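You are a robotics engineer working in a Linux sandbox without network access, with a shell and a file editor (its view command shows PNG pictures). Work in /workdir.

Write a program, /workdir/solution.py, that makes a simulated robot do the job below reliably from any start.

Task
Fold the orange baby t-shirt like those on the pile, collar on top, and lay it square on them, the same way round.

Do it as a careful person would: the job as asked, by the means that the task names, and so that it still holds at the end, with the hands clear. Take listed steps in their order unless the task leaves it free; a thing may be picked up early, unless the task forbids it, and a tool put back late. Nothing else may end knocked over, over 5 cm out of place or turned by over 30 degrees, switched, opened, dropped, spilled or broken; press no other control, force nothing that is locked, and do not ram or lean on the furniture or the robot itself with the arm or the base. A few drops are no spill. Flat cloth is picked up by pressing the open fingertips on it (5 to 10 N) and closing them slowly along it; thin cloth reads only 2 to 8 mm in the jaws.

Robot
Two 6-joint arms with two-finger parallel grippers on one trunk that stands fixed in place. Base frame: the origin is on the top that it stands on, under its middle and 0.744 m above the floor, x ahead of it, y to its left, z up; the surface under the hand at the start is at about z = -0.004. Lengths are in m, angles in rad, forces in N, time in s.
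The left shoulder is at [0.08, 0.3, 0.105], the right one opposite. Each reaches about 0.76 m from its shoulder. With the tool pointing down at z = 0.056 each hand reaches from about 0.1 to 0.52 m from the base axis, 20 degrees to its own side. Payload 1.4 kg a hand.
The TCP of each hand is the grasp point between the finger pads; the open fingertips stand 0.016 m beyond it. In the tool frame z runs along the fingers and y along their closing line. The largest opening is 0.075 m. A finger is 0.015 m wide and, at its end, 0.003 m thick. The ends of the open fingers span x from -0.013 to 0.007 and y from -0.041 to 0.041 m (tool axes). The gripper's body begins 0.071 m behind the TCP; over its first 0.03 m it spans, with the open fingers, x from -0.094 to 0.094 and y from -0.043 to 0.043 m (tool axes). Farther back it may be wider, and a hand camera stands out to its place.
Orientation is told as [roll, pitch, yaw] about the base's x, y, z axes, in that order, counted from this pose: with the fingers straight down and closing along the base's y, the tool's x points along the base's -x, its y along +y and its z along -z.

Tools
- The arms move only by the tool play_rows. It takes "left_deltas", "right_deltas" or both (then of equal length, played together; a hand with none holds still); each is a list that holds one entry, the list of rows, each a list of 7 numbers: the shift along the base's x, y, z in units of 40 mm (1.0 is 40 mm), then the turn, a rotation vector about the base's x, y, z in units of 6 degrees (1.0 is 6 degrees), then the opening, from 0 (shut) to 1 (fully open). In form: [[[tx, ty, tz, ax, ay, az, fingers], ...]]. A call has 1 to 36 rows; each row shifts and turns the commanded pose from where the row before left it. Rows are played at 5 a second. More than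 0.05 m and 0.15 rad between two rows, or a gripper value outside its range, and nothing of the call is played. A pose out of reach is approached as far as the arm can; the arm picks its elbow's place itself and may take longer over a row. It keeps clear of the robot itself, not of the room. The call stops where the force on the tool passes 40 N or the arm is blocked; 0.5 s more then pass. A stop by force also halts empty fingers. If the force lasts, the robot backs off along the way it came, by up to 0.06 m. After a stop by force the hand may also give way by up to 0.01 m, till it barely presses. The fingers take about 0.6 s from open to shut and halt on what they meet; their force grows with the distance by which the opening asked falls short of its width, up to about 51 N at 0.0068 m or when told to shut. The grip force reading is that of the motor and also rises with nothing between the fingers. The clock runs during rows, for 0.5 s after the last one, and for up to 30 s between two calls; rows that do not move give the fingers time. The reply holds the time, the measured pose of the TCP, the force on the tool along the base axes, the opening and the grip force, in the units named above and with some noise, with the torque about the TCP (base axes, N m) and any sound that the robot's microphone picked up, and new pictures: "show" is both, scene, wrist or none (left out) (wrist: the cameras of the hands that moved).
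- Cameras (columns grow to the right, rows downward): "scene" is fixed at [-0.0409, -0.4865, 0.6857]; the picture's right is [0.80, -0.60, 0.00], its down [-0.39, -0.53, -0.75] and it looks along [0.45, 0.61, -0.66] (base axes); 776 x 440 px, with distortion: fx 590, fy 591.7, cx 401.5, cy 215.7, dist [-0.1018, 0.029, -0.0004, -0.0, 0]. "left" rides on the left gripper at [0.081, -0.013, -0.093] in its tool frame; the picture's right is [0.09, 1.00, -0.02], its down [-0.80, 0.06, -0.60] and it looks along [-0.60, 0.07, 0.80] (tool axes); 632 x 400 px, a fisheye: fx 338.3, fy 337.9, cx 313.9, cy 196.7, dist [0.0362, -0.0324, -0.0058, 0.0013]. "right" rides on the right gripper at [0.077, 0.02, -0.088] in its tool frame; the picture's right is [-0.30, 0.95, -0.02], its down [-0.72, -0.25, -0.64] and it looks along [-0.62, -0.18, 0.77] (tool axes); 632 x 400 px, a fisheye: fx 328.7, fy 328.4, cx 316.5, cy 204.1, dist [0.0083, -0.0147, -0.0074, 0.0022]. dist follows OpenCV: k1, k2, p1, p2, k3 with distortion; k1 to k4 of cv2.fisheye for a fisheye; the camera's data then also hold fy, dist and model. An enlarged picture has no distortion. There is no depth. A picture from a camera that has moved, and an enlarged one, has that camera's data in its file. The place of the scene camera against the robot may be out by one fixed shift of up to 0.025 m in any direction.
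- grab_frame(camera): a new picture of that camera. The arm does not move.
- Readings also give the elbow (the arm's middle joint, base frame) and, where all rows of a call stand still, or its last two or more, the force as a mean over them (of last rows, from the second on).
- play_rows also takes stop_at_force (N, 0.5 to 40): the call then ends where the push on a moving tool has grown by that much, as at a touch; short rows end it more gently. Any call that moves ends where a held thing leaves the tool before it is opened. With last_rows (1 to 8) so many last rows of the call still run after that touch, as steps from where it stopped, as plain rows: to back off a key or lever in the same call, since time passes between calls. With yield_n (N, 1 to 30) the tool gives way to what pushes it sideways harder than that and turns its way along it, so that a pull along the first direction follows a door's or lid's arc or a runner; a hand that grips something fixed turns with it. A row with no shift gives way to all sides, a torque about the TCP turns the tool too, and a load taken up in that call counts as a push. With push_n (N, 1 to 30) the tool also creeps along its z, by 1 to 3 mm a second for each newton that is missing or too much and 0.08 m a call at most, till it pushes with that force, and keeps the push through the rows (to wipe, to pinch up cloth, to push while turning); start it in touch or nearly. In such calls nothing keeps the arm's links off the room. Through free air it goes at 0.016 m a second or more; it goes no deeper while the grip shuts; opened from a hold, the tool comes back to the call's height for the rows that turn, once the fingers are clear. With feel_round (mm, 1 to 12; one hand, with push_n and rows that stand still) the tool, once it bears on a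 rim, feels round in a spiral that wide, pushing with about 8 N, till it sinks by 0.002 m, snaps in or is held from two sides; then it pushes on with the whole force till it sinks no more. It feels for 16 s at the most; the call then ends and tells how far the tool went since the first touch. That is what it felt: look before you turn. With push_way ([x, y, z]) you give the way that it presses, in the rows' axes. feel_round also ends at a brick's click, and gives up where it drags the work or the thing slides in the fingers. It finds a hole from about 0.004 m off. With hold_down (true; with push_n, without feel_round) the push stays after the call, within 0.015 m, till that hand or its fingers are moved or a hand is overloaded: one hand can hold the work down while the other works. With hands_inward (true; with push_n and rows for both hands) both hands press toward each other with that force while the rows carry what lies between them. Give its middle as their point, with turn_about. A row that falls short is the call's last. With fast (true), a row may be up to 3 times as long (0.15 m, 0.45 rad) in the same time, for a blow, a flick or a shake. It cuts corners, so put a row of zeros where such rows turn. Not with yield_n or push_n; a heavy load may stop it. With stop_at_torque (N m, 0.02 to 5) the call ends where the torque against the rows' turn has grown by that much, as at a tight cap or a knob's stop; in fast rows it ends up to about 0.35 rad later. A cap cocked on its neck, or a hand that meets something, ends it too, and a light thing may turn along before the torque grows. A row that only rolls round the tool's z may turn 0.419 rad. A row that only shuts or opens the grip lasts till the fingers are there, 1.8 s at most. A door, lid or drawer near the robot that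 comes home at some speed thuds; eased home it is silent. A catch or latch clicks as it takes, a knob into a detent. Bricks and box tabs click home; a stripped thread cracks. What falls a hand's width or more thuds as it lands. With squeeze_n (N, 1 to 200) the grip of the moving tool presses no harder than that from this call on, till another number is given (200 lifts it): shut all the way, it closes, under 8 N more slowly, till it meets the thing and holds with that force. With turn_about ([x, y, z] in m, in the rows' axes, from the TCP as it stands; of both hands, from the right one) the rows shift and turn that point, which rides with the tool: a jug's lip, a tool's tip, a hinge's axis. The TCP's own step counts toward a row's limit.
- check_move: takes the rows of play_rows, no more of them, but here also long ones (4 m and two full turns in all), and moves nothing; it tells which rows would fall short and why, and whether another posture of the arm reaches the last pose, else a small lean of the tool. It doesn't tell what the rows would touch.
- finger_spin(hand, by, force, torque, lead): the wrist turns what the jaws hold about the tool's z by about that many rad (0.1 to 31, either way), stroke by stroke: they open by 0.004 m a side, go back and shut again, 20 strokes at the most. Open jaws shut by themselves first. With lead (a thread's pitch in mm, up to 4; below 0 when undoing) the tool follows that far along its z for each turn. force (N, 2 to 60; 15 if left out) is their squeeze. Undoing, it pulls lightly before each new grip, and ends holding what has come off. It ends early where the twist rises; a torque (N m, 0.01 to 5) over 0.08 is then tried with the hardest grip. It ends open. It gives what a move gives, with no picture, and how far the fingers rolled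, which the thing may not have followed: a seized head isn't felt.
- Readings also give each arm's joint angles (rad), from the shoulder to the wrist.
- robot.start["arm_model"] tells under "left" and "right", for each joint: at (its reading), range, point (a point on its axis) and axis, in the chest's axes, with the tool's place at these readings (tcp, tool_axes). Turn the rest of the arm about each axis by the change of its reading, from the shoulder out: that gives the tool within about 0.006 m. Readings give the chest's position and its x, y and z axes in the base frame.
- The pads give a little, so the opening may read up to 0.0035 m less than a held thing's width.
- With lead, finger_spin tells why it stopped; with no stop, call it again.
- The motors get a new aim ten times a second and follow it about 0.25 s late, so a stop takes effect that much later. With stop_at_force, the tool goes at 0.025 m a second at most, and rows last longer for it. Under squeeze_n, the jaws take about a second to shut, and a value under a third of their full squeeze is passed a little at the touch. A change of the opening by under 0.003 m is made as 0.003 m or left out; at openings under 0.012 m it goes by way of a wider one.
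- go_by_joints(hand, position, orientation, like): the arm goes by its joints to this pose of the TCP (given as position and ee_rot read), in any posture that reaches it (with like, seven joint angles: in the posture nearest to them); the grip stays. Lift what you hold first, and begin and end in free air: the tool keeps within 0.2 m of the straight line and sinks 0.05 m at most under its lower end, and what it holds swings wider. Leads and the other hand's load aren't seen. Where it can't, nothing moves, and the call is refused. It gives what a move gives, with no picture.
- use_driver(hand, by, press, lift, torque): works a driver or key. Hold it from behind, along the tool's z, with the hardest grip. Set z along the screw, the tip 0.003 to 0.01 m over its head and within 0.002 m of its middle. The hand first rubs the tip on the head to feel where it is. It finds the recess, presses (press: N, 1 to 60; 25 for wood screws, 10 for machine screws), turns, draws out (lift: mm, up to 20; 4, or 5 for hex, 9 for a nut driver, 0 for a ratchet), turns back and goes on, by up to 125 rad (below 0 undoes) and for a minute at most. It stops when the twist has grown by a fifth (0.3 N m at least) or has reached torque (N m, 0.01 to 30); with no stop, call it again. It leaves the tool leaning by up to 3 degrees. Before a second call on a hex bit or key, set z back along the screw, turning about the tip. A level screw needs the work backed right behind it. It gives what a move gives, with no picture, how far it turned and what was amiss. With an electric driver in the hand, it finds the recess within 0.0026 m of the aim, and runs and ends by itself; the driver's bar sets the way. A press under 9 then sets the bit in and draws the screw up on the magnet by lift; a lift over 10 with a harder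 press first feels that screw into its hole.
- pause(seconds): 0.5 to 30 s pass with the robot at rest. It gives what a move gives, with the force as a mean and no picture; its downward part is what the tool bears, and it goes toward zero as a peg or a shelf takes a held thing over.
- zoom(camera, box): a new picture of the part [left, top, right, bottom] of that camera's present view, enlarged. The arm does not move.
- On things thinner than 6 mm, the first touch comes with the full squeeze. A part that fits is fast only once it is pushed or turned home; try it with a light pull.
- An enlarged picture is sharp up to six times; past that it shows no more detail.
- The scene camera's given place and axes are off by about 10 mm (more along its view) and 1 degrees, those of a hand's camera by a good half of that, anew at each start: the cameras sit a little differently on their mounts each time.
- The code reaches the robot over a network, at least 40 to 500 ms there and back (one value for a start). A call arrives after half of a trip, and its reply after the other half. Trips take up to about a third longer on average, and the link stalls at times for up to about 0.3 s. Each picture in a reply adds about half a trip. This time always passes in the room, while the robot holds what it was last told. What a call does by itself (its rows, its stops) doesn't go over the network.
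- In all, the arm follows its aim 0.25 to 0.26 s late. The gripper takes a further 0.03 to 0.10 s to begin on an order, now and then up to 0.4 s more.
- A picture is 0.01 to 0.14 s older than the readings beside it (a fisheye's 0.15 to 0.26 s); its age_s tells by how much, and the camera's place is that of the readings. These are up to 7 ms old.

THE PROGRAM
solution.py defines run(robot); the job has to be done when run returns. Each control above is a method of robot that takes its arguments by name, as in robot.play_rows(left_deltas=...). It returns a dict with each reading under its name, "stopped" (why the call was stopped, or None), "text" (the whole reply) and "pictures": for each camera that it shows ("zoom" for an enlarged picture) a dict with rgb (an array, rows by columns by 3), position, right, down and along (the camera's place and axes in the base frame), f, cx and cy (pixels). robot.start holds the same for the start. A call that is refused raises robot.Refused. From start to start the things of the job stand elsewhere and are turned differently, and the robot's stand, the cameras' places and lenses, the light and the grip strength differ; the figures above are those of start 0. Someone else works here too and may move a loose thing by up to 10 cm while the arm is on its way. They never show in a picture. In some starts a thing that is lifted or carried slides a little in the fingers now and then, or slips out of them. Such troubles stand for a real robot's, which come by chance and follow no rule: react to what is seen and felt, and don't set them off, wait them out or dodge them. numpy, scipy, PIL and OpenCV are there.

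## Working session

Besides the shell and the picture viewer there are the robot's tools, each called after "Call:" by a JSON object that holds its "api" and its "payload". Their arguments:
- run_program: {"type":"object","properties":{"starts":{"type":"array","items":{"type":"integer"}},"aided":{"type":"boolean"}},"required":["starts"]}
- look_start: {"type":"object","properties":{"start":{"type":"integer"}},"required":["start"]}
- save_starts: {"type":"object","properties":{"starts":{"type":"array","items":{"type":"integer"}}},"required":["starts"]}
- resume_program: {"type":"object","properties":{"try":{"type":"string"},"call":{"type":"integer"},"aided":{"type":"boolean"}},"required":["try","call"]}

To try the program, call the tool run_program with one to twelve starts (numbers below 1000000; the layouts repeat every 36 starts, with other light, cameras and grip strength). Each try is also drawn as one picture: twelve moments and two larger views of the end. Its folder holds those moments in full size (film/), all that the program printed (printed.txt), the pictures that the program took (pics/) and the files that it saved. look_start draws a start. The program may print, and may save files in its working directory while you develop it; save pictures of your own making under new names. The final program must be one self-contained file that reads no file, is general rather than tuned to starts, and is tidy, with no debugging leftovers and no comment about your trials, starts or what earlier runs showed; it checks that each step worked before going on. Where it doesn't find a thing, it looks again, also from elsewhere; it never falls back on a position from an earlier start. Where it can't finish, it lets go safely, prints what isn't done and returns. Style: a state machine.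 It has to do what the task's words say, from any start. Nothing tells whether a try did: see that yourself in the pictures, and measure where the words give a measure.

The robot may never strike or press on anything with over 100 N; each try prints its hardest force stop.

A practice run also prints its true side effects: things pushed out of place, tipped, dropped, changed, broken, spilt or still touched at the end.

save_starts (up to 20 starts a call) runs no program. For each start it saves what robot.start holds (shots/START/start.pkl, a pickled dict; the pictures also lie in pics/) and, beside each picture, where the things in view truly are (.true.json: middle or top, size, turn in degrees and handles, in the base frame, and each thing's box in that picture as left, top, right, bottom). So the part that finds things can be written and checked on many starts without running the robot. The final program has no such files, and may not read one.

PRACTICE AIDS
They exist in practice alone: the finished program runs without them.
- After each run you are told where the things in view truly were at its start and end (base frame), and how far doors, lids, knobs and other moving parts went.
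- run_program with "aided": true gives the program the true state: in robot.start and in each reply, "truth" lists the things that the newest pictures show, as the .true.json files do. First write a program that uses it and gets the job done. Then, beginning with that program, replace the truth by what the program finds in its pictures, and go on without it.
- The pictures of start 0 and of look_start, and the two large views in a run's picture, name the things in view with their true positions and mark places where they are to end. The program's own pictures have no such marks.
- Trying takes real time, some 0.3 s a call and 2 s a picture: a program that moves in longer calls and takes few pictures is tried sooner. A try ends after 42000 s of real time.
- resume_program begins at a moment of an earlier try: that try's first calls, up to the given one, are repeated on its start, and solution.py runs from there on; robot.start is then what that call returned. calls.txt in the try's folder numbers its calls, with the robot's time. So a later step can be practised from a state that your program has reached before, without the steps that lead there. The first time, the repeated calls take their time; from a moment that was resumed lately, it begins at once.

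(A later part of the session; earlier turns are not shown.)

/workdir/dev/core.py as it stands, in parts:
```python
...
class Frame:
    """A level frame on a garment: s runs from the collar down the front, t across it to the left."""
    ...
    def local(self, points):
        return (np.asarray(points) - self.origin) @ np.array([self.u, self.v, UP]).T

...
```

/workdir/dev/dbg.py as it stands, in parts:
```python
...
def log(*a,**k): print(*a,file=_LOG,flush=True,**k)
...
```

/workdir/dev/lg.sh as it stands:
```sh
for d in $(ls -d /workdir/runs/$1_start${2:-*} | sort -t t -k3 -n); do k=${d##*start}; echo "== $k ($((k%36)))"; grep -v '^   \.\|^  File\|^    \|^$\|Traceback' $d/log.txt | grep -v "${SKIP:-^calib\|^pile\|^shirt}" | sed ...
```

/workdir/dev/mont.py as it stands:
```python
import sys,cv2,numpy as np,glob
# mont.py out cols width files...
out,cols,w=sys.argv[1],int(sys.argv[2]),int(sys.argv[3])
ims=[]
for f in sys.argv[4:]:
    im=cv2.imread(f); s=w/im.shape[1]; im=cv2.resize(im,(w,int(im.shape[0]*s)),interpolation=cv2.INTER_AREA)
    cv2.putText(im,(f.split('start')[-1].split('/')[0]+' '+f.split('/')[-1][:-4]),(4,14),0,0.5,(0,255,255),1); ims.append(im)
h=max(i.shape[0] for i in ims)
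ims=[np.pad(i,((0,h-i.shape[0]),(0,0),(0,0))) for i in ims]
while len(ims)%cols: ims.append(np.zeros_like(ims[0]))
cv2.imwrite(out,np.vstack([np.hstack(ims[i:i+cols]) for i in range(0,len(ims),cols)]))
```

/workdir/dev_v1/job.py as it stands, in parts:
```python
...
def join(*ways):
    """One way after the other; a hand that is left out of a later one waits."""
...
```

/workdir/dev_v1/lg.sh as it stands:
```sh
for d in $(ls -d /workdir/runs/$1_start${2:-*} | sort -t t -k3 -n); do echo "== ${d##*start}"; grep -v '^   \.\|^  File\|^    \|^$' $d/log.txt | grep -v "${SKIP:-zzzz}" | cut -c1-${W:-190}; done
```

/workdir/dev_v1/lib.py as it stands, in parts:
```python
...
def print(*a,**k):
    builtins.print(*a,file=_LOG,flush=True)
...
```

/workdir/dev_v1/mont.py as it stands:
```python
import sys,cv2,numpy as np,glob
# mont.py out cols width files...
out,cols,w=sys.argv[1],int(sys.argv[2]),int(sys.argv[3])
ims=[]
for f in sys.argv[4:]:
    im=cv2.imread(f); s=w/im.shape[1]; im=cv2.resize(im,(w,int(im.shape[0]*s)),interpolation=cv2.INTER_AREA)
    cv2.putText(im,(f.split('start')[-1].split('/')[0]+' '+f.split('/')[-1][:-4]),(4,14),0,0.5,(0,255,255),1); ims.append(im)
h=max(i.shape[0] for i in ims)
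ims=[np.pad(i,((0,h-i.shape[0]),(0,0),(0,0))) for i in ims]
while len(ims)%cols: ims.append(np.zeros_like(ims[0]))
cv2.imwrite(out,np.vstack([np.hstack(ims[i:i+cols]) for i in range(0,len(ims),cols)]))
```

Call:
{"api": "run_program", "payload": {"starts": [160,159,162,170,155,163,164,151,166,149,146,150], "aided": true}}

```text
start 160: the program ran to its end; ended at 144 s after 95 calls; force stops 0; side effects: none; picture: runs/042_start160/film.png
truly, at the start (base frame, m): orange baby t-shirt middle [0.243, 0.023, -0.002], its own corners (two of the hem, then the upper outer ends) [[0.369, -0.165, -0.002], [0.46, 0.088, 0.0], [0.231, 0.249, -0.001], [0.09, -0.144, -0.001]], the middle of its top edge [0.092, 0.077, -0.003], 100% lying open; folded blue baby t-shirt middle [0.258, 0.385, 0.046], turned 50.0 degrees; folded yellow baby t-shirt middle [0.254, 0.383, 0.026], turned 51.0 degrees; folded green baby t-shirt middle [0.262, 0.383, 0.006], turned 48.0 degrees
truly, at the end (base frame, m): orange baby t-shirt middle [0.255, 0.383, 0.068], its own corners (two of the hem, then the upper outer ends) [[0.143, 0.368, 0.049], [0.225, 0.464, 0.066], [0.225, 0.417, 0.061], [0.159, 0.377, 0.069]], the middle of its top edge [0.189, 0.438, 0.06], 34% lying open; folded blue baby t-shirt middle [0.258, 0.385, 0.046], turned 50.0 degrees; folded yellow baby t-shirt middle [0.254, 0.383, 0.026], turned 51.0 degrees; folded green baby t-shirt middle [0.262, 0.383, 0.006], turned 48.0 degrees

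start 159: the program ran to its end; ended at 171 s after 95 calls; force stops 0; side effects: none; picture: runs/042_start159/film.png
truly, at the start (base frame, m): orange baby t-shirt middle [0.321, 0.013, -0.001], its own corners (two of the hem, then the upper outer ends) [[0.544, -0.024, -0.001], [0.422, 0.216, 0.001], [0.148, 0.16, 0.0], [0.337, -0.213, 0.0]], the middle of its top edge [0.177, -0.059, -0.001], 100% lying open; folded blue baby t-shirt middle [0.257, 0.374, 0.047], turned 61.0 degrees; folded yellow baby t-shirt middle [0.253, 0.373, 0.027], turned 62.0 degrees; folded green baby t-shirt middle [0.261, 0.374, 0.007], turned 59.0 degrees
truly, at the end (base frame, m): orange baby t-shirt middle [0.262, 0.374, 0.07], its own corners (two of the hem, then the upper outer ends) [[0.187, 0.379, 0.068], [0.224, 0.478, 0.068], [0.251, 0.336, 0.067], [0.209, 0.417, 0.063]], the middle of its top edge [0.184, 0.421, 0.061], 30% lying open; folded blue baby t-shirt middle [0.257, 0.374, 0.047], turned 61.0 degrees; folded yellow baby t-shirt middle [0.253, 0.373, 0.027], turned 62.0 degrees; folded green baby t-shirt middle [0.261, 0.374, 0.007], turned 59.0 degrees

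start 162: the program ran to its end; ended at 161 s after 95 calls; force stops 0; side effects: baby pile was pushed out of place; picture: runs/042_start162/film.png
truly, at the start (base frame, m): orange baby t-shirt middle [0.266, 0.055, 0.0], its own corners (two of the hem, then the upper outer ends) [[0.425, -0.106, 0.0], [0.466, 0.16, 0.002], [0.211, 0.275, 0.001], [0.147, -0.138, 0.001]], the middle of its top edge [0.107, 0.08, 0.0], 100% lying open; folded blue baby t-shirt middle [0.204, 0.494, 0.048], turned 57.0 degrees; folded yellow baby t-shirt middle [0.201, 0.492, 0.028], turned 58.0 degrees; folded green baby t-shirt middle [0.209, 0.493, 0.008], turned 56.0 degrees
truly, at the end (base frame, m): orange baby t-shirt middle [0.209, 0.491, 0.073], its own corners (two of the hem, then the upper outer ends) [[0.12, 0.492, 0.045], [0.159, 0.561, 0.084], [0.17, 0.483, 0.067], [0.119, 0.488, 0.054]], the middle of its top edge [0.142, 0.541, 0.077], 30% lying open; folded blue baby t-shirt middle [0.234, 0.431, 0.048], turned 31.0 degrees; folded yellow baby t-shirt middle [0.203, 0.489, 0.052], turned 57.0 degrees; folded green baby t-shirt middle [0.211, 0.49, 0.008], turned 55.0 degrees

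start 170: the program ran to its end; ended at 174 s after 95 calls; force stops 0; side effects: none; picture: runs/042_start170/film.png
truly, at the start (base frame, m): orange baby t-shirt middle [0.306, 0.033, -0.002], its own corners (two of the hem, then the upper outer ends) [[0.521, -0.039, -0.002], [0.438, 0.217, 0.0], [0.159, 0.205, -0.001], [0.287, -0.192, -0.001]], the middle of its top edge [0.153, -0.016, -0.002], 100% lying open; folded blue baby t-shirt middle [0.251, 0.464, 0.046], turned 82.0 degrees; folded yellow baby t-shirt middle [0.246, 0.469, 0.026], turned 83.0 degrees; folded green baby t-shirt middle [0.253, 0.474, 0.006], turned 81.0 degrees
truly, at the end (base frame, m): orange baby t-shirt middle [0.253, 0.467, 0.068], its own corners (two of the hem, then the upper outer ends) [[0.173, 0.443, 0.066], [0.193, 0.555, 0.059], [0.221, 0.461, 0.061], [0.168, 0.414, 0.066]], the middle of its top edge [0.167, 0.489, 0.06], 33% lying open; folded blue baby t-shirt middle [0.256, 0.461, 0.046], turned 86.0 degrees; folded yellow baby t-shirt middle [0.246, 0.469, 0.026], turned 83.0 degrees; folded green baby t-shirt middle [0.253, 0.474, 0.006], turned 81.0 degrees

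start 155: the program ran to its end; ended at 149 s after 95 calls; force stops 0; side effects: none; picture: runs/042_start155/film.png
truly, at the start (base frame, m): orange baby t-shirt middle [0.373, 0.111, -0.004], its own corners (two of the hem, then the upper outer ends) [[0.553, -0.027, -0.005], [0.557, 0.242, -0.002], [0.289, 0.322, -0.004], [0.282, -0.096, -0.004]], the middle of its top edge [0.212, 0.114, -0.005], 100% lying open; folded blue baby t-shirt middle [0.328, 0.557, 0.043], turned 51.0 degrees; folded yellow baby t-shirt middle [0.324, 0.555, 0.023], turned 52.0 degrees; folded green baby t-shirt middle [0.332, 0.555, 0.003], turned 49.0 degrees
truly, at the end (base frame, m): orange baby t-shirt middle [0.33, 0.558, 0.066], its own corners (two of the hem, then the upper outer ends) [[0.263, 0.571, 0.058], [0.327, 0.654, 0.059], [0.303, 0.517, 0.063], [0.303, 0.622, 0.064]], the middle of its top edge [0.255, 0.615, 0.039], 29% lying open; folded blue baby t-shirt middle [0.331, 0.553, 0.043], turned 50.0 degrees; folded yellow baby t-shirt middle [0.324, 0.555, 0.023], turned 52.0 degrees; folded green baby t-shirt middle [0.332, 0.555, 0.003], turned 49.0 degrees

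start 163: the program ran to its end; ended at 153 s after 94 calls; force stops 0; side effects: none; picture: runs/042_start163/film.png
truly, at the start (base frame, m): orange baby t-shirt middle [0.302, 0.106, -0.004], its own corners (two of the hem, then the upper outer ends) [[0.496, -0.012, -0.004], [0.471, 0.256, -0.002], [0.196, 0.307, -0.003], [0.234, -0.11, -0.003]], the middle of its top edge [0.142, 0.092, -0.004], 100% lying open; folded blue baby t-shirt middle [0.353, 0.526, 0.044], turned 70.0 degrees; folded yellow baby t-shirt middle [0.35, 0.531, 0.024], turned 72.0 degrees; folded green baby t-shirt middle [0.357, 0.535, 0.004], turned 69.0 degrees
truly, at the end (base frame, m): orange baby t-shirt middle [0.349, 0.52, 0.067], its own corners (two of the hem, then the upper outer ends) [[0.287, 0.515, 0.067], [0.292, 0.572, 0.059], [0.327, 0.477, 0.069], [0.31, 0.568, 0.068]], the middle of its top edge [0.26, 0.55, 0.046], 27% lying open; folded blue baby t-shirt middle [0.353, 0.526, 0.044], turned 71.0 degrees; folded yellow baby t-shirt middle [0.35, 0.531, 0.024], turned 72.0 degrees; folded green baby t-shirt middle [0.357, 0.535, 0.004], turned 69.0 degrees

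start 164: the program ran to its end; ended at 151 s after 94 calls; force stops 0; side effects: none; picture: runs/042_start164/film.png
truly, at the start (base frame, m): orange baby t-shirt middle [0.323, -0.058, -0.008], its own corners (two of the hem, then the upper outer ends) [[0.522, -0.166, -0.008], [0.484, 0.101, -0.006], [0.206, 0.137, -0.007], [0.265, -0.277, -0.007]], the middle of its top edge [0.163, -0.081, -0.008], 100% lying open; folded blue baby t-shirt middle [0.281, 0.366, 0.04], turned 119.0 degrees; folded yellow baby t-shirt middle [0.282, 0.363, 0.02], turned 120.0 degrees
truly, at the end (base frame, m): orange baby t-shirt middle [0.298, 0.372, 0.062], its own corners (two of the hem, then the upper outer ends) [[0.266, 0.312, 0.06], [0.223, 0.366, 0.06], [0.319, 0.335, 0.061], [0.234, 0.365, 0.062]], the middle of its top edge [0.207, 0.341, 0.052], 30% lying open; folded blue baby t-shirt middle [0.281, 0.366, 0.04], turned 119.0 degrees; folded yellow baby t-shirt middle [0.282, 0.363, 0.02], turned 120.0 degrees; folded green baby t-shirt middle [0.283, 0.369, 0.0], turned 117.0 degrees

start 151: the program ran to its end; ended at 153 s after 97 calls; force stops 0; side effects: none; picture: runs/042_start151/film.png
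truly, at the start (base frame, m): orange baby t-shirt middle [0.278, -0.045, 0.002], its own corners (two of the hem, then the upper outer ends) [[0.464, -0.174, 0.001], [0.456, 0.095, 0.004], [0.184, 0.161, 0.002], [0.197, -0.257, 0.003]], the middle of its top edge [0.117, -0.051, 0.001], 100% lying open; folded blue baby t-shirt middle [0.312, 0.329, 0.049], turned 128.0 degrees; folded yellow baby t-shirt middle [0.313, 0.325, 0.029], turned 129.0 degrees; folded green baby t-shirt middle [0.314, 0.333, 0.009], turned 126.0 degrees
truly, at the end (base frame, m): orange baby t-shirt middle [0.322, 0.327, 0.072], its own corners (two of the hem, then the upper outer ends) [[0.294, 0.265, 0.071], [0.26, 0.306, 0.069], [0.288, 0.281, 0.066], [0.258, 0.314, 0.075]], the middle of its top edge [0.247, 0.27, 0.061], 31% lying open; folded blue baby t-shirt middle [0.312, 0.329, 0.049], turned 128.0 degrees; folded yellow baby t-shirt middle [0.313, 0.325, 0.029], turned 129.0 degrees; folded green baby t-shirt middle [0.314, 0.333, 0.009], turned 126.0 degrees

start 166: the program ran to its end; ended at 103 s after 65 calls; force stops 0; side effects: none; picture: runs/042_start166/film.png
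truly, at the start (base frame, m): orange baby t-shirt middle [0.255, -0.032, -0.002], its own corners (two of the hem, then the upper outer ends) [[0.466, -0.116, -0.003], [0.397, 0.145, 0.0], [0.117, 0.148, -0.002], [0.224, -0.257, -0.002]], the middle of its top edge [0.1, -0.073, -0.003], 100% lying open; folded blue baby t-shirt middle [0.238, 0.324, 0.045], turned 77.0 degrees; folded yellow baby t-shirt middle [0.234, 0.329, 0.025], turned 78.0 degrees; folded green baby t-shirt middle [0.241, 0.334, 0.005], turned 75.0 degrees
truly, at the end (base frame, m): orange baby t-shirt middle [0.312, 0.001, 0.004], its own corners (two of the hem, then the upper outer ends) [[0.469, -0.059, -0.001], [0.482, -0.058, -0.003], [0.258, -0.014, -0.004], [0.23, 0.084, 0.008]], the middle of its top edge [0.169, 0.068, -0.003], 48% lying open; folded blue baby t-shirt middle [0.238, 0.324, 0.045], turned 77.0 degrees; folded yellow baby t-shirt middle [0.234, 0.329, 0.025], turned 78.0 degrees; folded green baby t-shirt middle [0.241, 0.334, 0.005], turned 75.0 degrees

start 149: the program ran to its end; ended at 148 s after 94 calls; force stops 0; side effects: none; picture: runs/042_start149/film.png
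truly, at the start (base frame, m): orange baby t-shirt middle [0.323, 0.02, -0.003], its own corners (two of the hem, then the upper outer ends) [[0.506, -0.113, -0.003], [0.503, 0.156, -0.001], [0.233, 0.229, -0.002], [0.237, -0.189, -0.002]], the middle of its top edge [0.162, 0.019, -0.003], 100% lying open; folded blue baby t-shirt middle [0.248, 0.405, 0.045], turned 122.0 degrees; folded yellow baby t-shirt middle [0.248, 0.399, 0.025], turned 123.0 degrees; folded green baby t-shirt middle [0.25, 0.406, 0.005], turned 120.0 degrees
truly, at the end (base frame, m): orange baby t-shirt middle [0.264, 0.413, 0.071], its own corners (two of the hem, then the upper outer ends) [[0.239, 0.341, 0.062], [0.196, 0.4, 0.058], [0.279, 0.368, 0.065], [0.202, 0.421, 0.078]], the middle of its top edge [0.18, 0.381, 0.057], 28% lying open; folded blue baby t-shirt middle [0.248, 0.405, 0.045], turned 122.0 degrees; folded yellow baby t-shirt middle [0.248, 0.399, 0.025], turned 123.0 degrees; folded green baby t-shirt middle [0.25, 0.406, 0.005], turned 120.0 degrees

start 146: the program ran to its end; ended at 160 s after 94 calls; force stops 0; side effects: none; picture: runs/042_start146/film.png
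truly, at the start (base frame, m): orange baby t-shirt middle [0.316, 0.09, -0.007], its own corners (two of the hem, then the upper outer ends) [[0.502, -0.04, -0.007], [0.494, 0.23, -0.005], [0.223, 0.297, -0.006], [0.234, -0.121, -0.006]], the middle of its top edge [0.155, 0.086, -0.007], 100% lying open; folded blue baby t-shirt middle [0.418, 0.556, 0.041], turned 107.0 degrees; folded yellow baby t-shirt middle [0.416, 0.545, 0.021], turned 108.0 degrees; folded green baby t-shirt middle [0.419, 0.553, 0.001], turned 105.0 degrees
truly, at the end (base frame, m): orange baby t-shirt middle [0.432, 0.553, 0.065], its own corners (two of the hem, then the upper outer ends) [[0.37, 0.503, 0.065], [0.342, 0.557, 0.061], [0.449, 0.511, 0.06], [0.383, 0.568, 0.064]], the middle of its top edge [0.343, 0.531, 0.058], 27% lying open; folded blue baby t-shirt middle [0.418, 0.556, 0.041], turned 107.0 degrees; folded yellow baby t-shirt middle [0.416, 0.545, 0.021], turned 108.0 degrees; folded green baby t-shirt middle [0.419, 0.553, 0.001], turned 105.0 degrees

start 150: the program ran to its end; ended at 139 s after 94 calls; force stops 0; side effects: none; picture: runs/042_start150/film.png
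truly, at the start (base frame, m): orange baby t-shirt middle [0.347, 0.028, -0.004], its own corners (two of the hem, then the upper outer ends) [[0.513, -0.125, -0.004], [0.542, 0.142, -0.002], [0.282, 0.245, -0.003], [0.237, -0.17, -0.003]], the middle of its top edge [0.187, 0.045, -0.005], 100% lying open; folded blue baby t-shirt middle [0.393, 0.396, 0.044], turned 78.0 degrees; folded yellow baby t-shirt middle [0.389, 0.401, 0.024], turned 79.0 degrees
truly, at the end (base frame, m): orange baby t-shirt middle [0.406, 0.393, 0.067], its own corners (two of the hem, then the upper outer ends) [[0.33, 0.359, 0.066], [0.328, 0.429, 0.064], [0.382, 0.342, 0.065], [0.365, 0.431, 0.068]], the middle of its top edge [0.318, 0.424, 0.065], 28% lying open; folded blue baby t-shirt middle [0.393, 0.396, 0.044], turned 78.0 degrees; folded yellow baby t-shirt middle [0.389, 0.401, 0.024], turned 79.0 degrees; folded green baby t-shirt middle [0.396, 0.406, 0.004], turned 76.0 degrees
```

```bash
cd /workdir && SKIP='^calib\|^pile\|^shirt\|^again\|^laid\|^shut\|^hang' W=130 bash dev/lg.sh 042; python3 dev/tv.py 6 250 blue 0.015 .14 runs/042_*/*_end_left.pkl
```

```text
== 146 (2)
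strip [339,145,138,128] [[314,-4],[324,7],[108,-30],[48,18],[-13,2]]
way 1 0 drape 258 -0.3 [[0,0,-6],[0,0,0],[0,0,0],[0,0,2],[0,0,1]]
end [[28,-37],[17,23],[105,-52],[59,22],[10,-2]] top 0.034 mid [102,-7,14] blue [0,0,0,0]
== 149 (5)
strip [340,145,140,133] [[329,-18],[348,13],[114,-38],[67,32],[6,14]]
way 1 0 touch 32 5.9 [[-22,-22,-29],[-24,-18,-23],[0,0,-27],[0,0,0],[0,0,21]]
end [[47,-50],[42,23],[96,-48],[58,38],[19,16]] top 0.037 mid [107,-2,16] blue [0,0,0,0]
== 150 (6)
strip [338,144,138,129] [[333,-20],[340,-2],[101,-45],[64,32],[5,12]]
way 1 0 drape 150 -0.2 [[1,1,3],[0,1,6],[0,0,0],[0,0,15],[0,0,23]]
end [[35,-49],[19,19],[89,-55],[54,28],[10,12]] top 0.037 mid [102,0,13] blue [0,0,0,0]
== 151 (7)
strip [335,145,138,128] [[324,-9],[331,3],[97,-35],[51,40],[-3,-5]]
way -1 0 drape 57 1.2 [[2,-5,-16],[0,0,0],[0,0,0],[0,0,15],[0,0,25]]
end [[35,-39],[34,14],[41,-23],[37,21],[1,-6]] top 0.034 mid [96,-8,13] blue [0,0,0,0]
== 155 (11)
strip [335,149,138,123] [[311,-5],[325,5],[106,-30],[41,44],[-11,7]]
way 1 -60 drape 293 8.9 [[0,10,-87],[0,10,-87],[0,0,-86],[0,0,-81],[0,0,-77]]
end [[25,-30],[21,75],[91,-46],[23,35],[-9,-1]] top 0.036 mid [85,3,13] blue [5,0,0,-1]
== 159 (15)
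strip [335,150,146,140] [[316,-26],[329,49],[110,-46],[38,38],[-8,-3]]
way 1 0 drape 86 6.1 [[19,26,3],[16,10,31],[4,3,29],[1,1,24],[0,0,25]]
end [[25,-30],[10,75],[102,-36],[26,14],[2,6]] top 0.035 mid [93,2,13] blue [0,0,0,0]
== 160 (16)
strip [334,171,155,133] [[325,-20],[329,4],[109,-21],[67,18],[-1,4]]
way 1 0 drape 108 8.2 [[31,25,33],[15,1,65],[9,4,43],[1,1,44],[0,1,34]]
end [[12,-87],[13,39],[43,3],[18,-70],[2,-4]] top 0.039 mid [88,-3,12] blue [0,0,0,0]
== 162 (18)
strip [336,145,138,129] [[333,-16],[340,-3],[119,-33],[65,28],[5,6]]
way 1 0 drape 164 10.3 [[27,35,63],[9,29,78],[5,6,82],[2,1,77],[1,1,68]]
end [[-22,-66],[-61,3],[11,-28],[-19,-69],[-53,-22]] top 0.048 mid [25,9,15] blue [68,3,0,-26]
== 163 (19)
strip [337,146,137,125] [[325,-12],[332,-7],[97,-52],[56,33],[-4,7]]
way 1 -60 drape 232 5.7 [[0,0,-83],[0,0,-83],[0,0,-74],[0,0,-66],[0,1,-60]]
end [[30,-32],[16,24],[80,-55],[35,26],[-7,-8]] top 0.034 mid [87,-7,13] blue [0,-2,0,1]
== 164 (20)
strip [339,155,149,140] [[335,-5],[342,13],[122,-40],[69,19],[7,11]]
way -1 0 touch 45 2.8 [[10,7,-26],[8,4,-23],[0,0,-25],[0,0,0],[0,0,23]]
end [[50,-40],[38,28],[107,-46],[47,22],[12,14]] top 0.034 mid [107,-3,12] blue [0,0,0,0]
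== 166 (22)
strip [335,143,131,116] [[327,-2],[338,4],[113,-34],[52,47],[1,11]]
way 1 0 touch 0 1.2 [[-4,-5,-54],[-5,-6,-46],[0,0,-25],[0,0,0],[0,0,25]]
 chk left hand would fall short: row 24,25,26,27,28,29 (row 24: joint 6 at its end (1 is at the shoulder); short by 0.034 m and 0.
way 1 75 touch 0 2.2 [[-2,-5,-55],[-5,-6,-46],[-1,-1,-9],[0,-1,17],[-1,-1,24]]
 chk left hand would fall short: row 24,25,30 (row 24: joint 6 at its end (1 is at the shoulder); short by 0.034 m and 0.401 rad; 
way 1 -60 touch 0 4.9 [[-3,-3,-59],[-6,-6,-51],[0,1,-30],[0,0,-51],[0,0,-35]]
 chk left hand would fall short: row 24,25,26,27,28,29,30 (row 24: joint 6 at its end (1 is at the shoulder); short by 0.046 m and
way -1 0 touch 0 16.1 [[21,44,-52],[30,46,-42],[20,12,-25],[0,0,-3],[0,0,12]]
 chk left hand would fall short: row 28,29,30,31 (row 28: joint 4 at its end (1 is at the shoulder); short by 0.04 m and 0.262 rad
way -1 30 touch 0 16.5 [[22,44,-52],[30,47,-40],[19,12,-24],[1,1,-3],[1,1,10]]
 chk left hand would fall short: row 27,28,29,30,31 (row 27: joint 4 at its end (1 is at the shoulder); short by 0.04 m and 0.314 
<run_path>.Trouble: the pile is out of reach
== 170 (26)
strip [336,154,145,133] [[319,2],[337,15],[112,-38],[54,24],[0,4]]
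way 1 0 drape 111 5.5 [[20,20,18],[12,4,48],[4,3,38],[1,1,32],[0,0,25]]
end [[7,-24],[20,89],[54,-2],[4,-53],[-2,22]] top 0.036 mid [86,6,12] blue [6,-8,0,4]
```

View /workdir/dev/m.png

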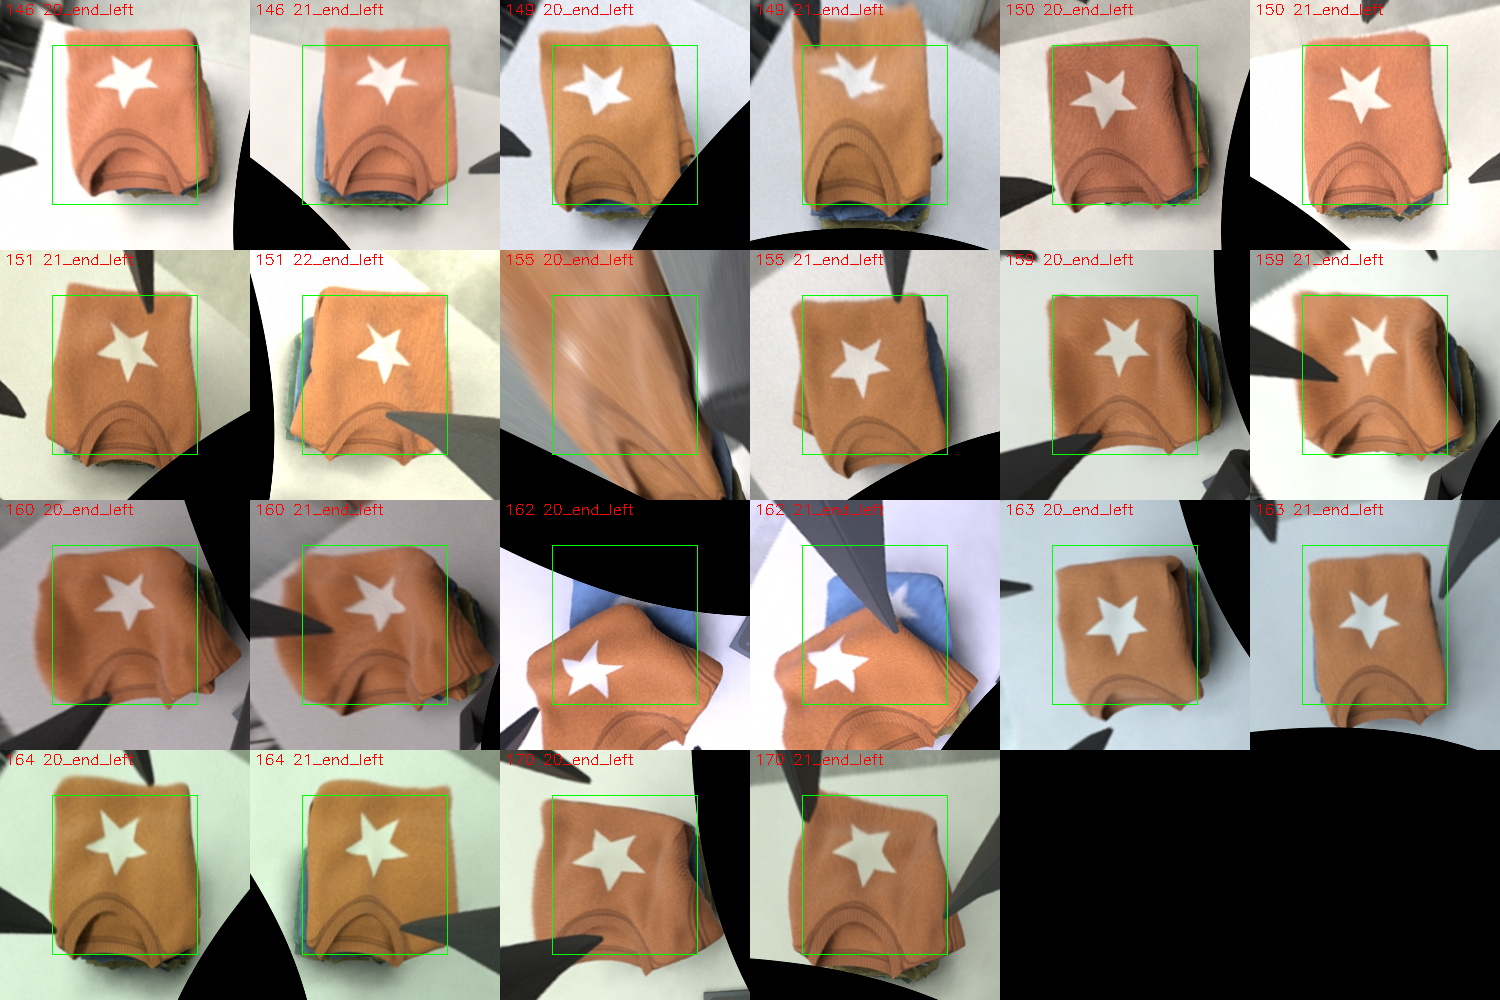

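```bash
cd /workdir; for k in 162 160 170; do grep '^hang\|^shut\|^laid' runs/042_start$k/log.txt; done; python3 dev/mont.py dev/m.png 4 340 runs/042_start{162,160,170}/*_w.png
```

```text
shut l 5.8 [-1,0,2] [-1,18,0] F 10
shut r 2.9 [0,-1,-4] [0,-1,0] F 7
shut l 7.6 [-3,-2,-4] [0,0,0] F 19
hang [[20,-4,-173],[-5,72,-148],[13,-9,-114],[-8,28,-145],[-38,41,-153]]
laid [[-22,-65],[-63,4],[12,-27],[-20,-69],[-53,-21]]
shut l 3.4 [4,-4,-2] [0,21,0] F 6
shut r 2.8 [1,1,-2] [0,6,0] F 7
shut l 5.5 [-5,1,-1] [0,0,1] F 20
hang [[22,-44,-149],[14,64,-141],[13,15,-116],[1,4,-122],[-20,8,-151]]
laid [[10,-87],[13,39],[43,3],[18,-70],[1,-4]]
shut l 3.1 [0,5,7] [0,-1,0] F 6
shut r 2.9 [0,1,-7] [-1,-27,0] F 10
shut l 5.3 [-6,-1,-1] [1,0,2] F 19
hang [[23,-29,-145],[-2,81,-138],[25,-4,-105],[8,-26,-142],[-34,5,-148]]
laid [[6,-23],[20,89],[54,-2],[4,-53],[-3,22]]
```

View /workdir/dev/m.png

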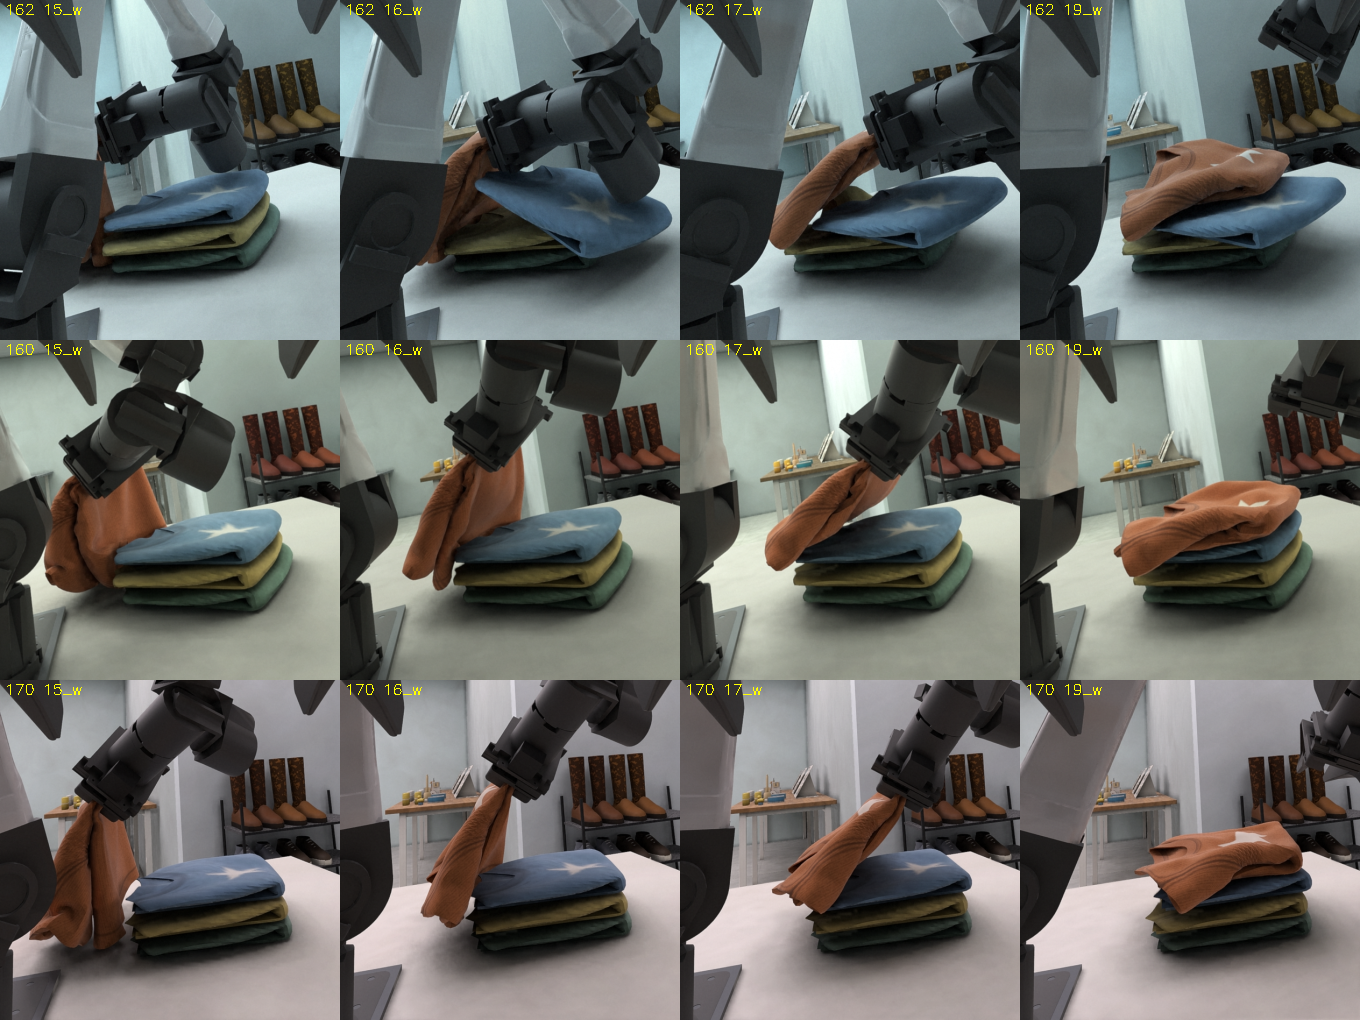

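```bash
cd /workdir && python3 - <<'E'
import pickle,glob
for k in (150,170):
    f=sorted(glob.glob(f'runs/042_start{k}/*_end_left.pkl'))[-1]; d=pickle.load(open(f,'rb'))
    for t in d['truth'][:2]: print(t)
E
ls runs/042_start150 runs/042_start150/film | tr '\n' ' '
```

```text
{'name': 'orange baby t-shirt', 'centre': [0.406, 0.393, 0.067], 'corners': [[0.316, 0.333, 0.068], [0.467, 0.322, 0.07], [0.493, 0.45, 0.069], [0.315, 0.471, 0.064]], 'top_z': 0.091, 'own_corners': [[0.33, 0.359, 0.066], [0.328, 0.429, 0.064], [0.382, 0.342, 0.065], [0.365, 0.431, 0.068]], 'lies_open': 0.28, 'neck': [0.318, 0.424, 0.065]}
{'name': 'folded blue baby t-shirt', 'centre': [0.393, 0.396, 0.044], 'size': [0.163, 0.178, 0.02], 'yaw': 78.0, 'tilt': 0, 'foot_top_z': [0.034, 0.054]}
{'name': 'orange baby t-shirt', 'centre': [0.253, 0.467, 0.068], 'corners': [[0.182, 0.369, 0.062], [0.318, 0.39, 0.065], [0.343, 0.527, 0.073], [0.182, 0.555, 0.073]], 'top_z': 0.092, 'own_corners': [[0.173, 0.443, 0.066], [0.193, 0.555, 0.059], [0.221, 0.461, 0.061], [0.168, 0.414, 0.066]], 'lies_open': 0.33, 'neck': [0.167, 0.489, 0.06]}
{'name': 'folded blue baby t-shirt', 'centre': [0.256, 0.461, 0.046], 'size': [0.163, 0.178, 0.02], 'yaw': 86.0, 'tilt': 0, 'foot_top_z': [0.036, 0.056]}
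runs/042_start150: 00_v_right.pkl 00_v_right.png 01_v_right.pkl 01_v_right.png 02_v_right.pkl 02_v_right.png 03_v_right.pkl 03_v_right.png 04_v_left.pkl 04_v_left.png 05_v_left.pkl 05_v_left.png 06_v_left.pkl 06_v_left.png 07_v_left.pkl 07_v_left.png 08_pile_left.pkl 08_pile_left.png 09_pile_left.pkl 09_pile_left.png 10_pile_left.pkl 10_pile_left.png 11_hover_left.pkl 11_hover_left.png 12_hover_right.pkl 12_hover_right.png 13_strip_left.pkl 13_strip_left.png 14_over_left.pkl 14_over_left.png 15_w.png 16_w.png 17_w.png 18_laid_left.pkl 18_laid_left.png 19_w.png 20_end_left.pkl 20_end_left.png 21_end_left.pkl 21_end_left.png calls.txt film film.png log.txt pics printed.txt solution.py states.pkl  runs/042_start150/film: 00_0s.png 01_13s.png 02_27s.png 03_43s.png 04_54s.png 05_64s.png 06_70s.png 07_85s.png 08_97s.png 09_114s.png 10_128s.png 11_139s.png 
```

```bash
cd /workdir && cat > dev/ends.py <<'E'
import pickle,glob,sys,os
exec(open('/workdir/dev/core.py').read())
I=lambda a:','.join(str(int(round(x))) for x in a)
for d0 in sorted(glob.glob(f'/workdir/runs/{sys.argv[1]}_start*'),key=lambda p:int(p.split('start')[-1])):
    k=int(d0.split('start')[-1]); T=[t for f in sorted(glob.glob(d0+'/*_end_left.pkl'))[::-1] for t in pickle.load(open(f,'rb'))['truth'] or []]
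    try: o=[t for t in T if 'orange' in t['name']][0]; p=[t for t in T if 'blue' in t['name']][0]
    except IndexError: print(k,'-',open(d0+'/log.txt').read().strip().split('\n')[-1][:100]); continue
    F=Frame(p['centre'],p['yaw']-90); c=F.local(o['corners'])[:,:2]*1e3; c=c[np.argsort(np.arctan2(c[:,1],c[:,0]))]; w=F.local(o['own_corners']+[o['neck']])[:,:2]*1e3
    L=open(d0+'/log.txt').read().split('\n'); g=lambda key:([l for l in L if l.startswith(key)] or ['? ? ? ?'])[-1].split()
    print(f'{k}({k%36})',*g('way')[1:3],g('way')[3][0],g('strip')[1][5:-1],'w',g('shut')[2],'| C',*map(I,c),'| hem',I(w[0]),I(w[1]),'sl',I(w[2]),I(w[3]),'n',I(w[4]),'top',round((o['top_z']-p['foot_top_z'][1])*1e3),'' if g('end')[-1]=='[0,0,0,0]' else 'blue'+g('end')[-1])
E
python3 dev/ends.py 042
```

```text
146(2) 1 0 d 145,138,128 w 6.3 | C -67,-86 87,-72 86,66 -93,42 | hem -61,-37 -72,23 sl 16,-52 -30,22 n -79,-2 top 34 
149(5) 1 0 t 145,140,133 w 7.1 | C -69,-68 88,-62 92,68 -88,57 | hem -42,-50 -47,23 sl 7,-48 -31,38 n -70,16 top 37 
150(6) 1 0 d 144,138,129 w 7.7 | C -62,-78 88,-57 87,74 -92,57 | hem -54,-49 -70,19 sl 0,-55 -35,28 n -79,12 top 37 
151(7) -1 0 d 145,138,128 w 7.1 | C -82,-84 89,-81 93,57 -64,87 | hem -54,-39 -55,14 sl -48,-23 -52,21 n -88,-6 top 33 
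155(11) 1 -60 d 149,138,123 w 6.4 | C -85,-84 73,-59 70,71 -107,58 | hem -64,-30 -68,75 sl 2,-46 -66,35 n -98,-1 top 36 blue[5,0,0,-1]
159(15) 1 0 d 150,146,140 w 6.8 | C -65,-92 83,-59 82,69 -75,91 | hem -64,-30 -79,75 sl 13,-36 -63,14 n -87,6 top 35 
160(16) 1 0 d 171,155,133 w 5.5 | C -83,-85 85,-56 79,83 -66,94 | hem -77,-87 -76,39 sl -46,3 -71,-70 n -87,-4 top 39 
162(18) 1 0 d 145,138,129 w 7.6 | C -58,-110 31,-7 -32,117 -165,41 | hem -111,-66 -150,3 sl -78,-28 -108,-69 n -142,-22 top 48 blue[68,3,0,-26]
163(19) 1 -60 d 146,137,125 w 7.4 | C -86,-85 82,-62 65,68 -104,51 | hem -59,-32 -73,24 sl -9,-55 -54,26 n -96,-8 top 34 blue[0,-2,0,1]
164(20) -1 0 t 155,149,140 w 6.6 | C -72,-80 92,-69 95,66 -74,73 | hem -39,-40 -51,28 sl 18,-46 -42,22 n -77,14 top 34 
166 - <run_path>.Trouble: the pile is out of reach
170(26) 1 0 d 154,145,133 w 5.3 | C -67,-97 67,-67 82,72 -80,89 | hem -82,-24 -69,89 sl -35,-2 -85,-53 n -91,22 top 36 blue[6,-8,0,4]
```

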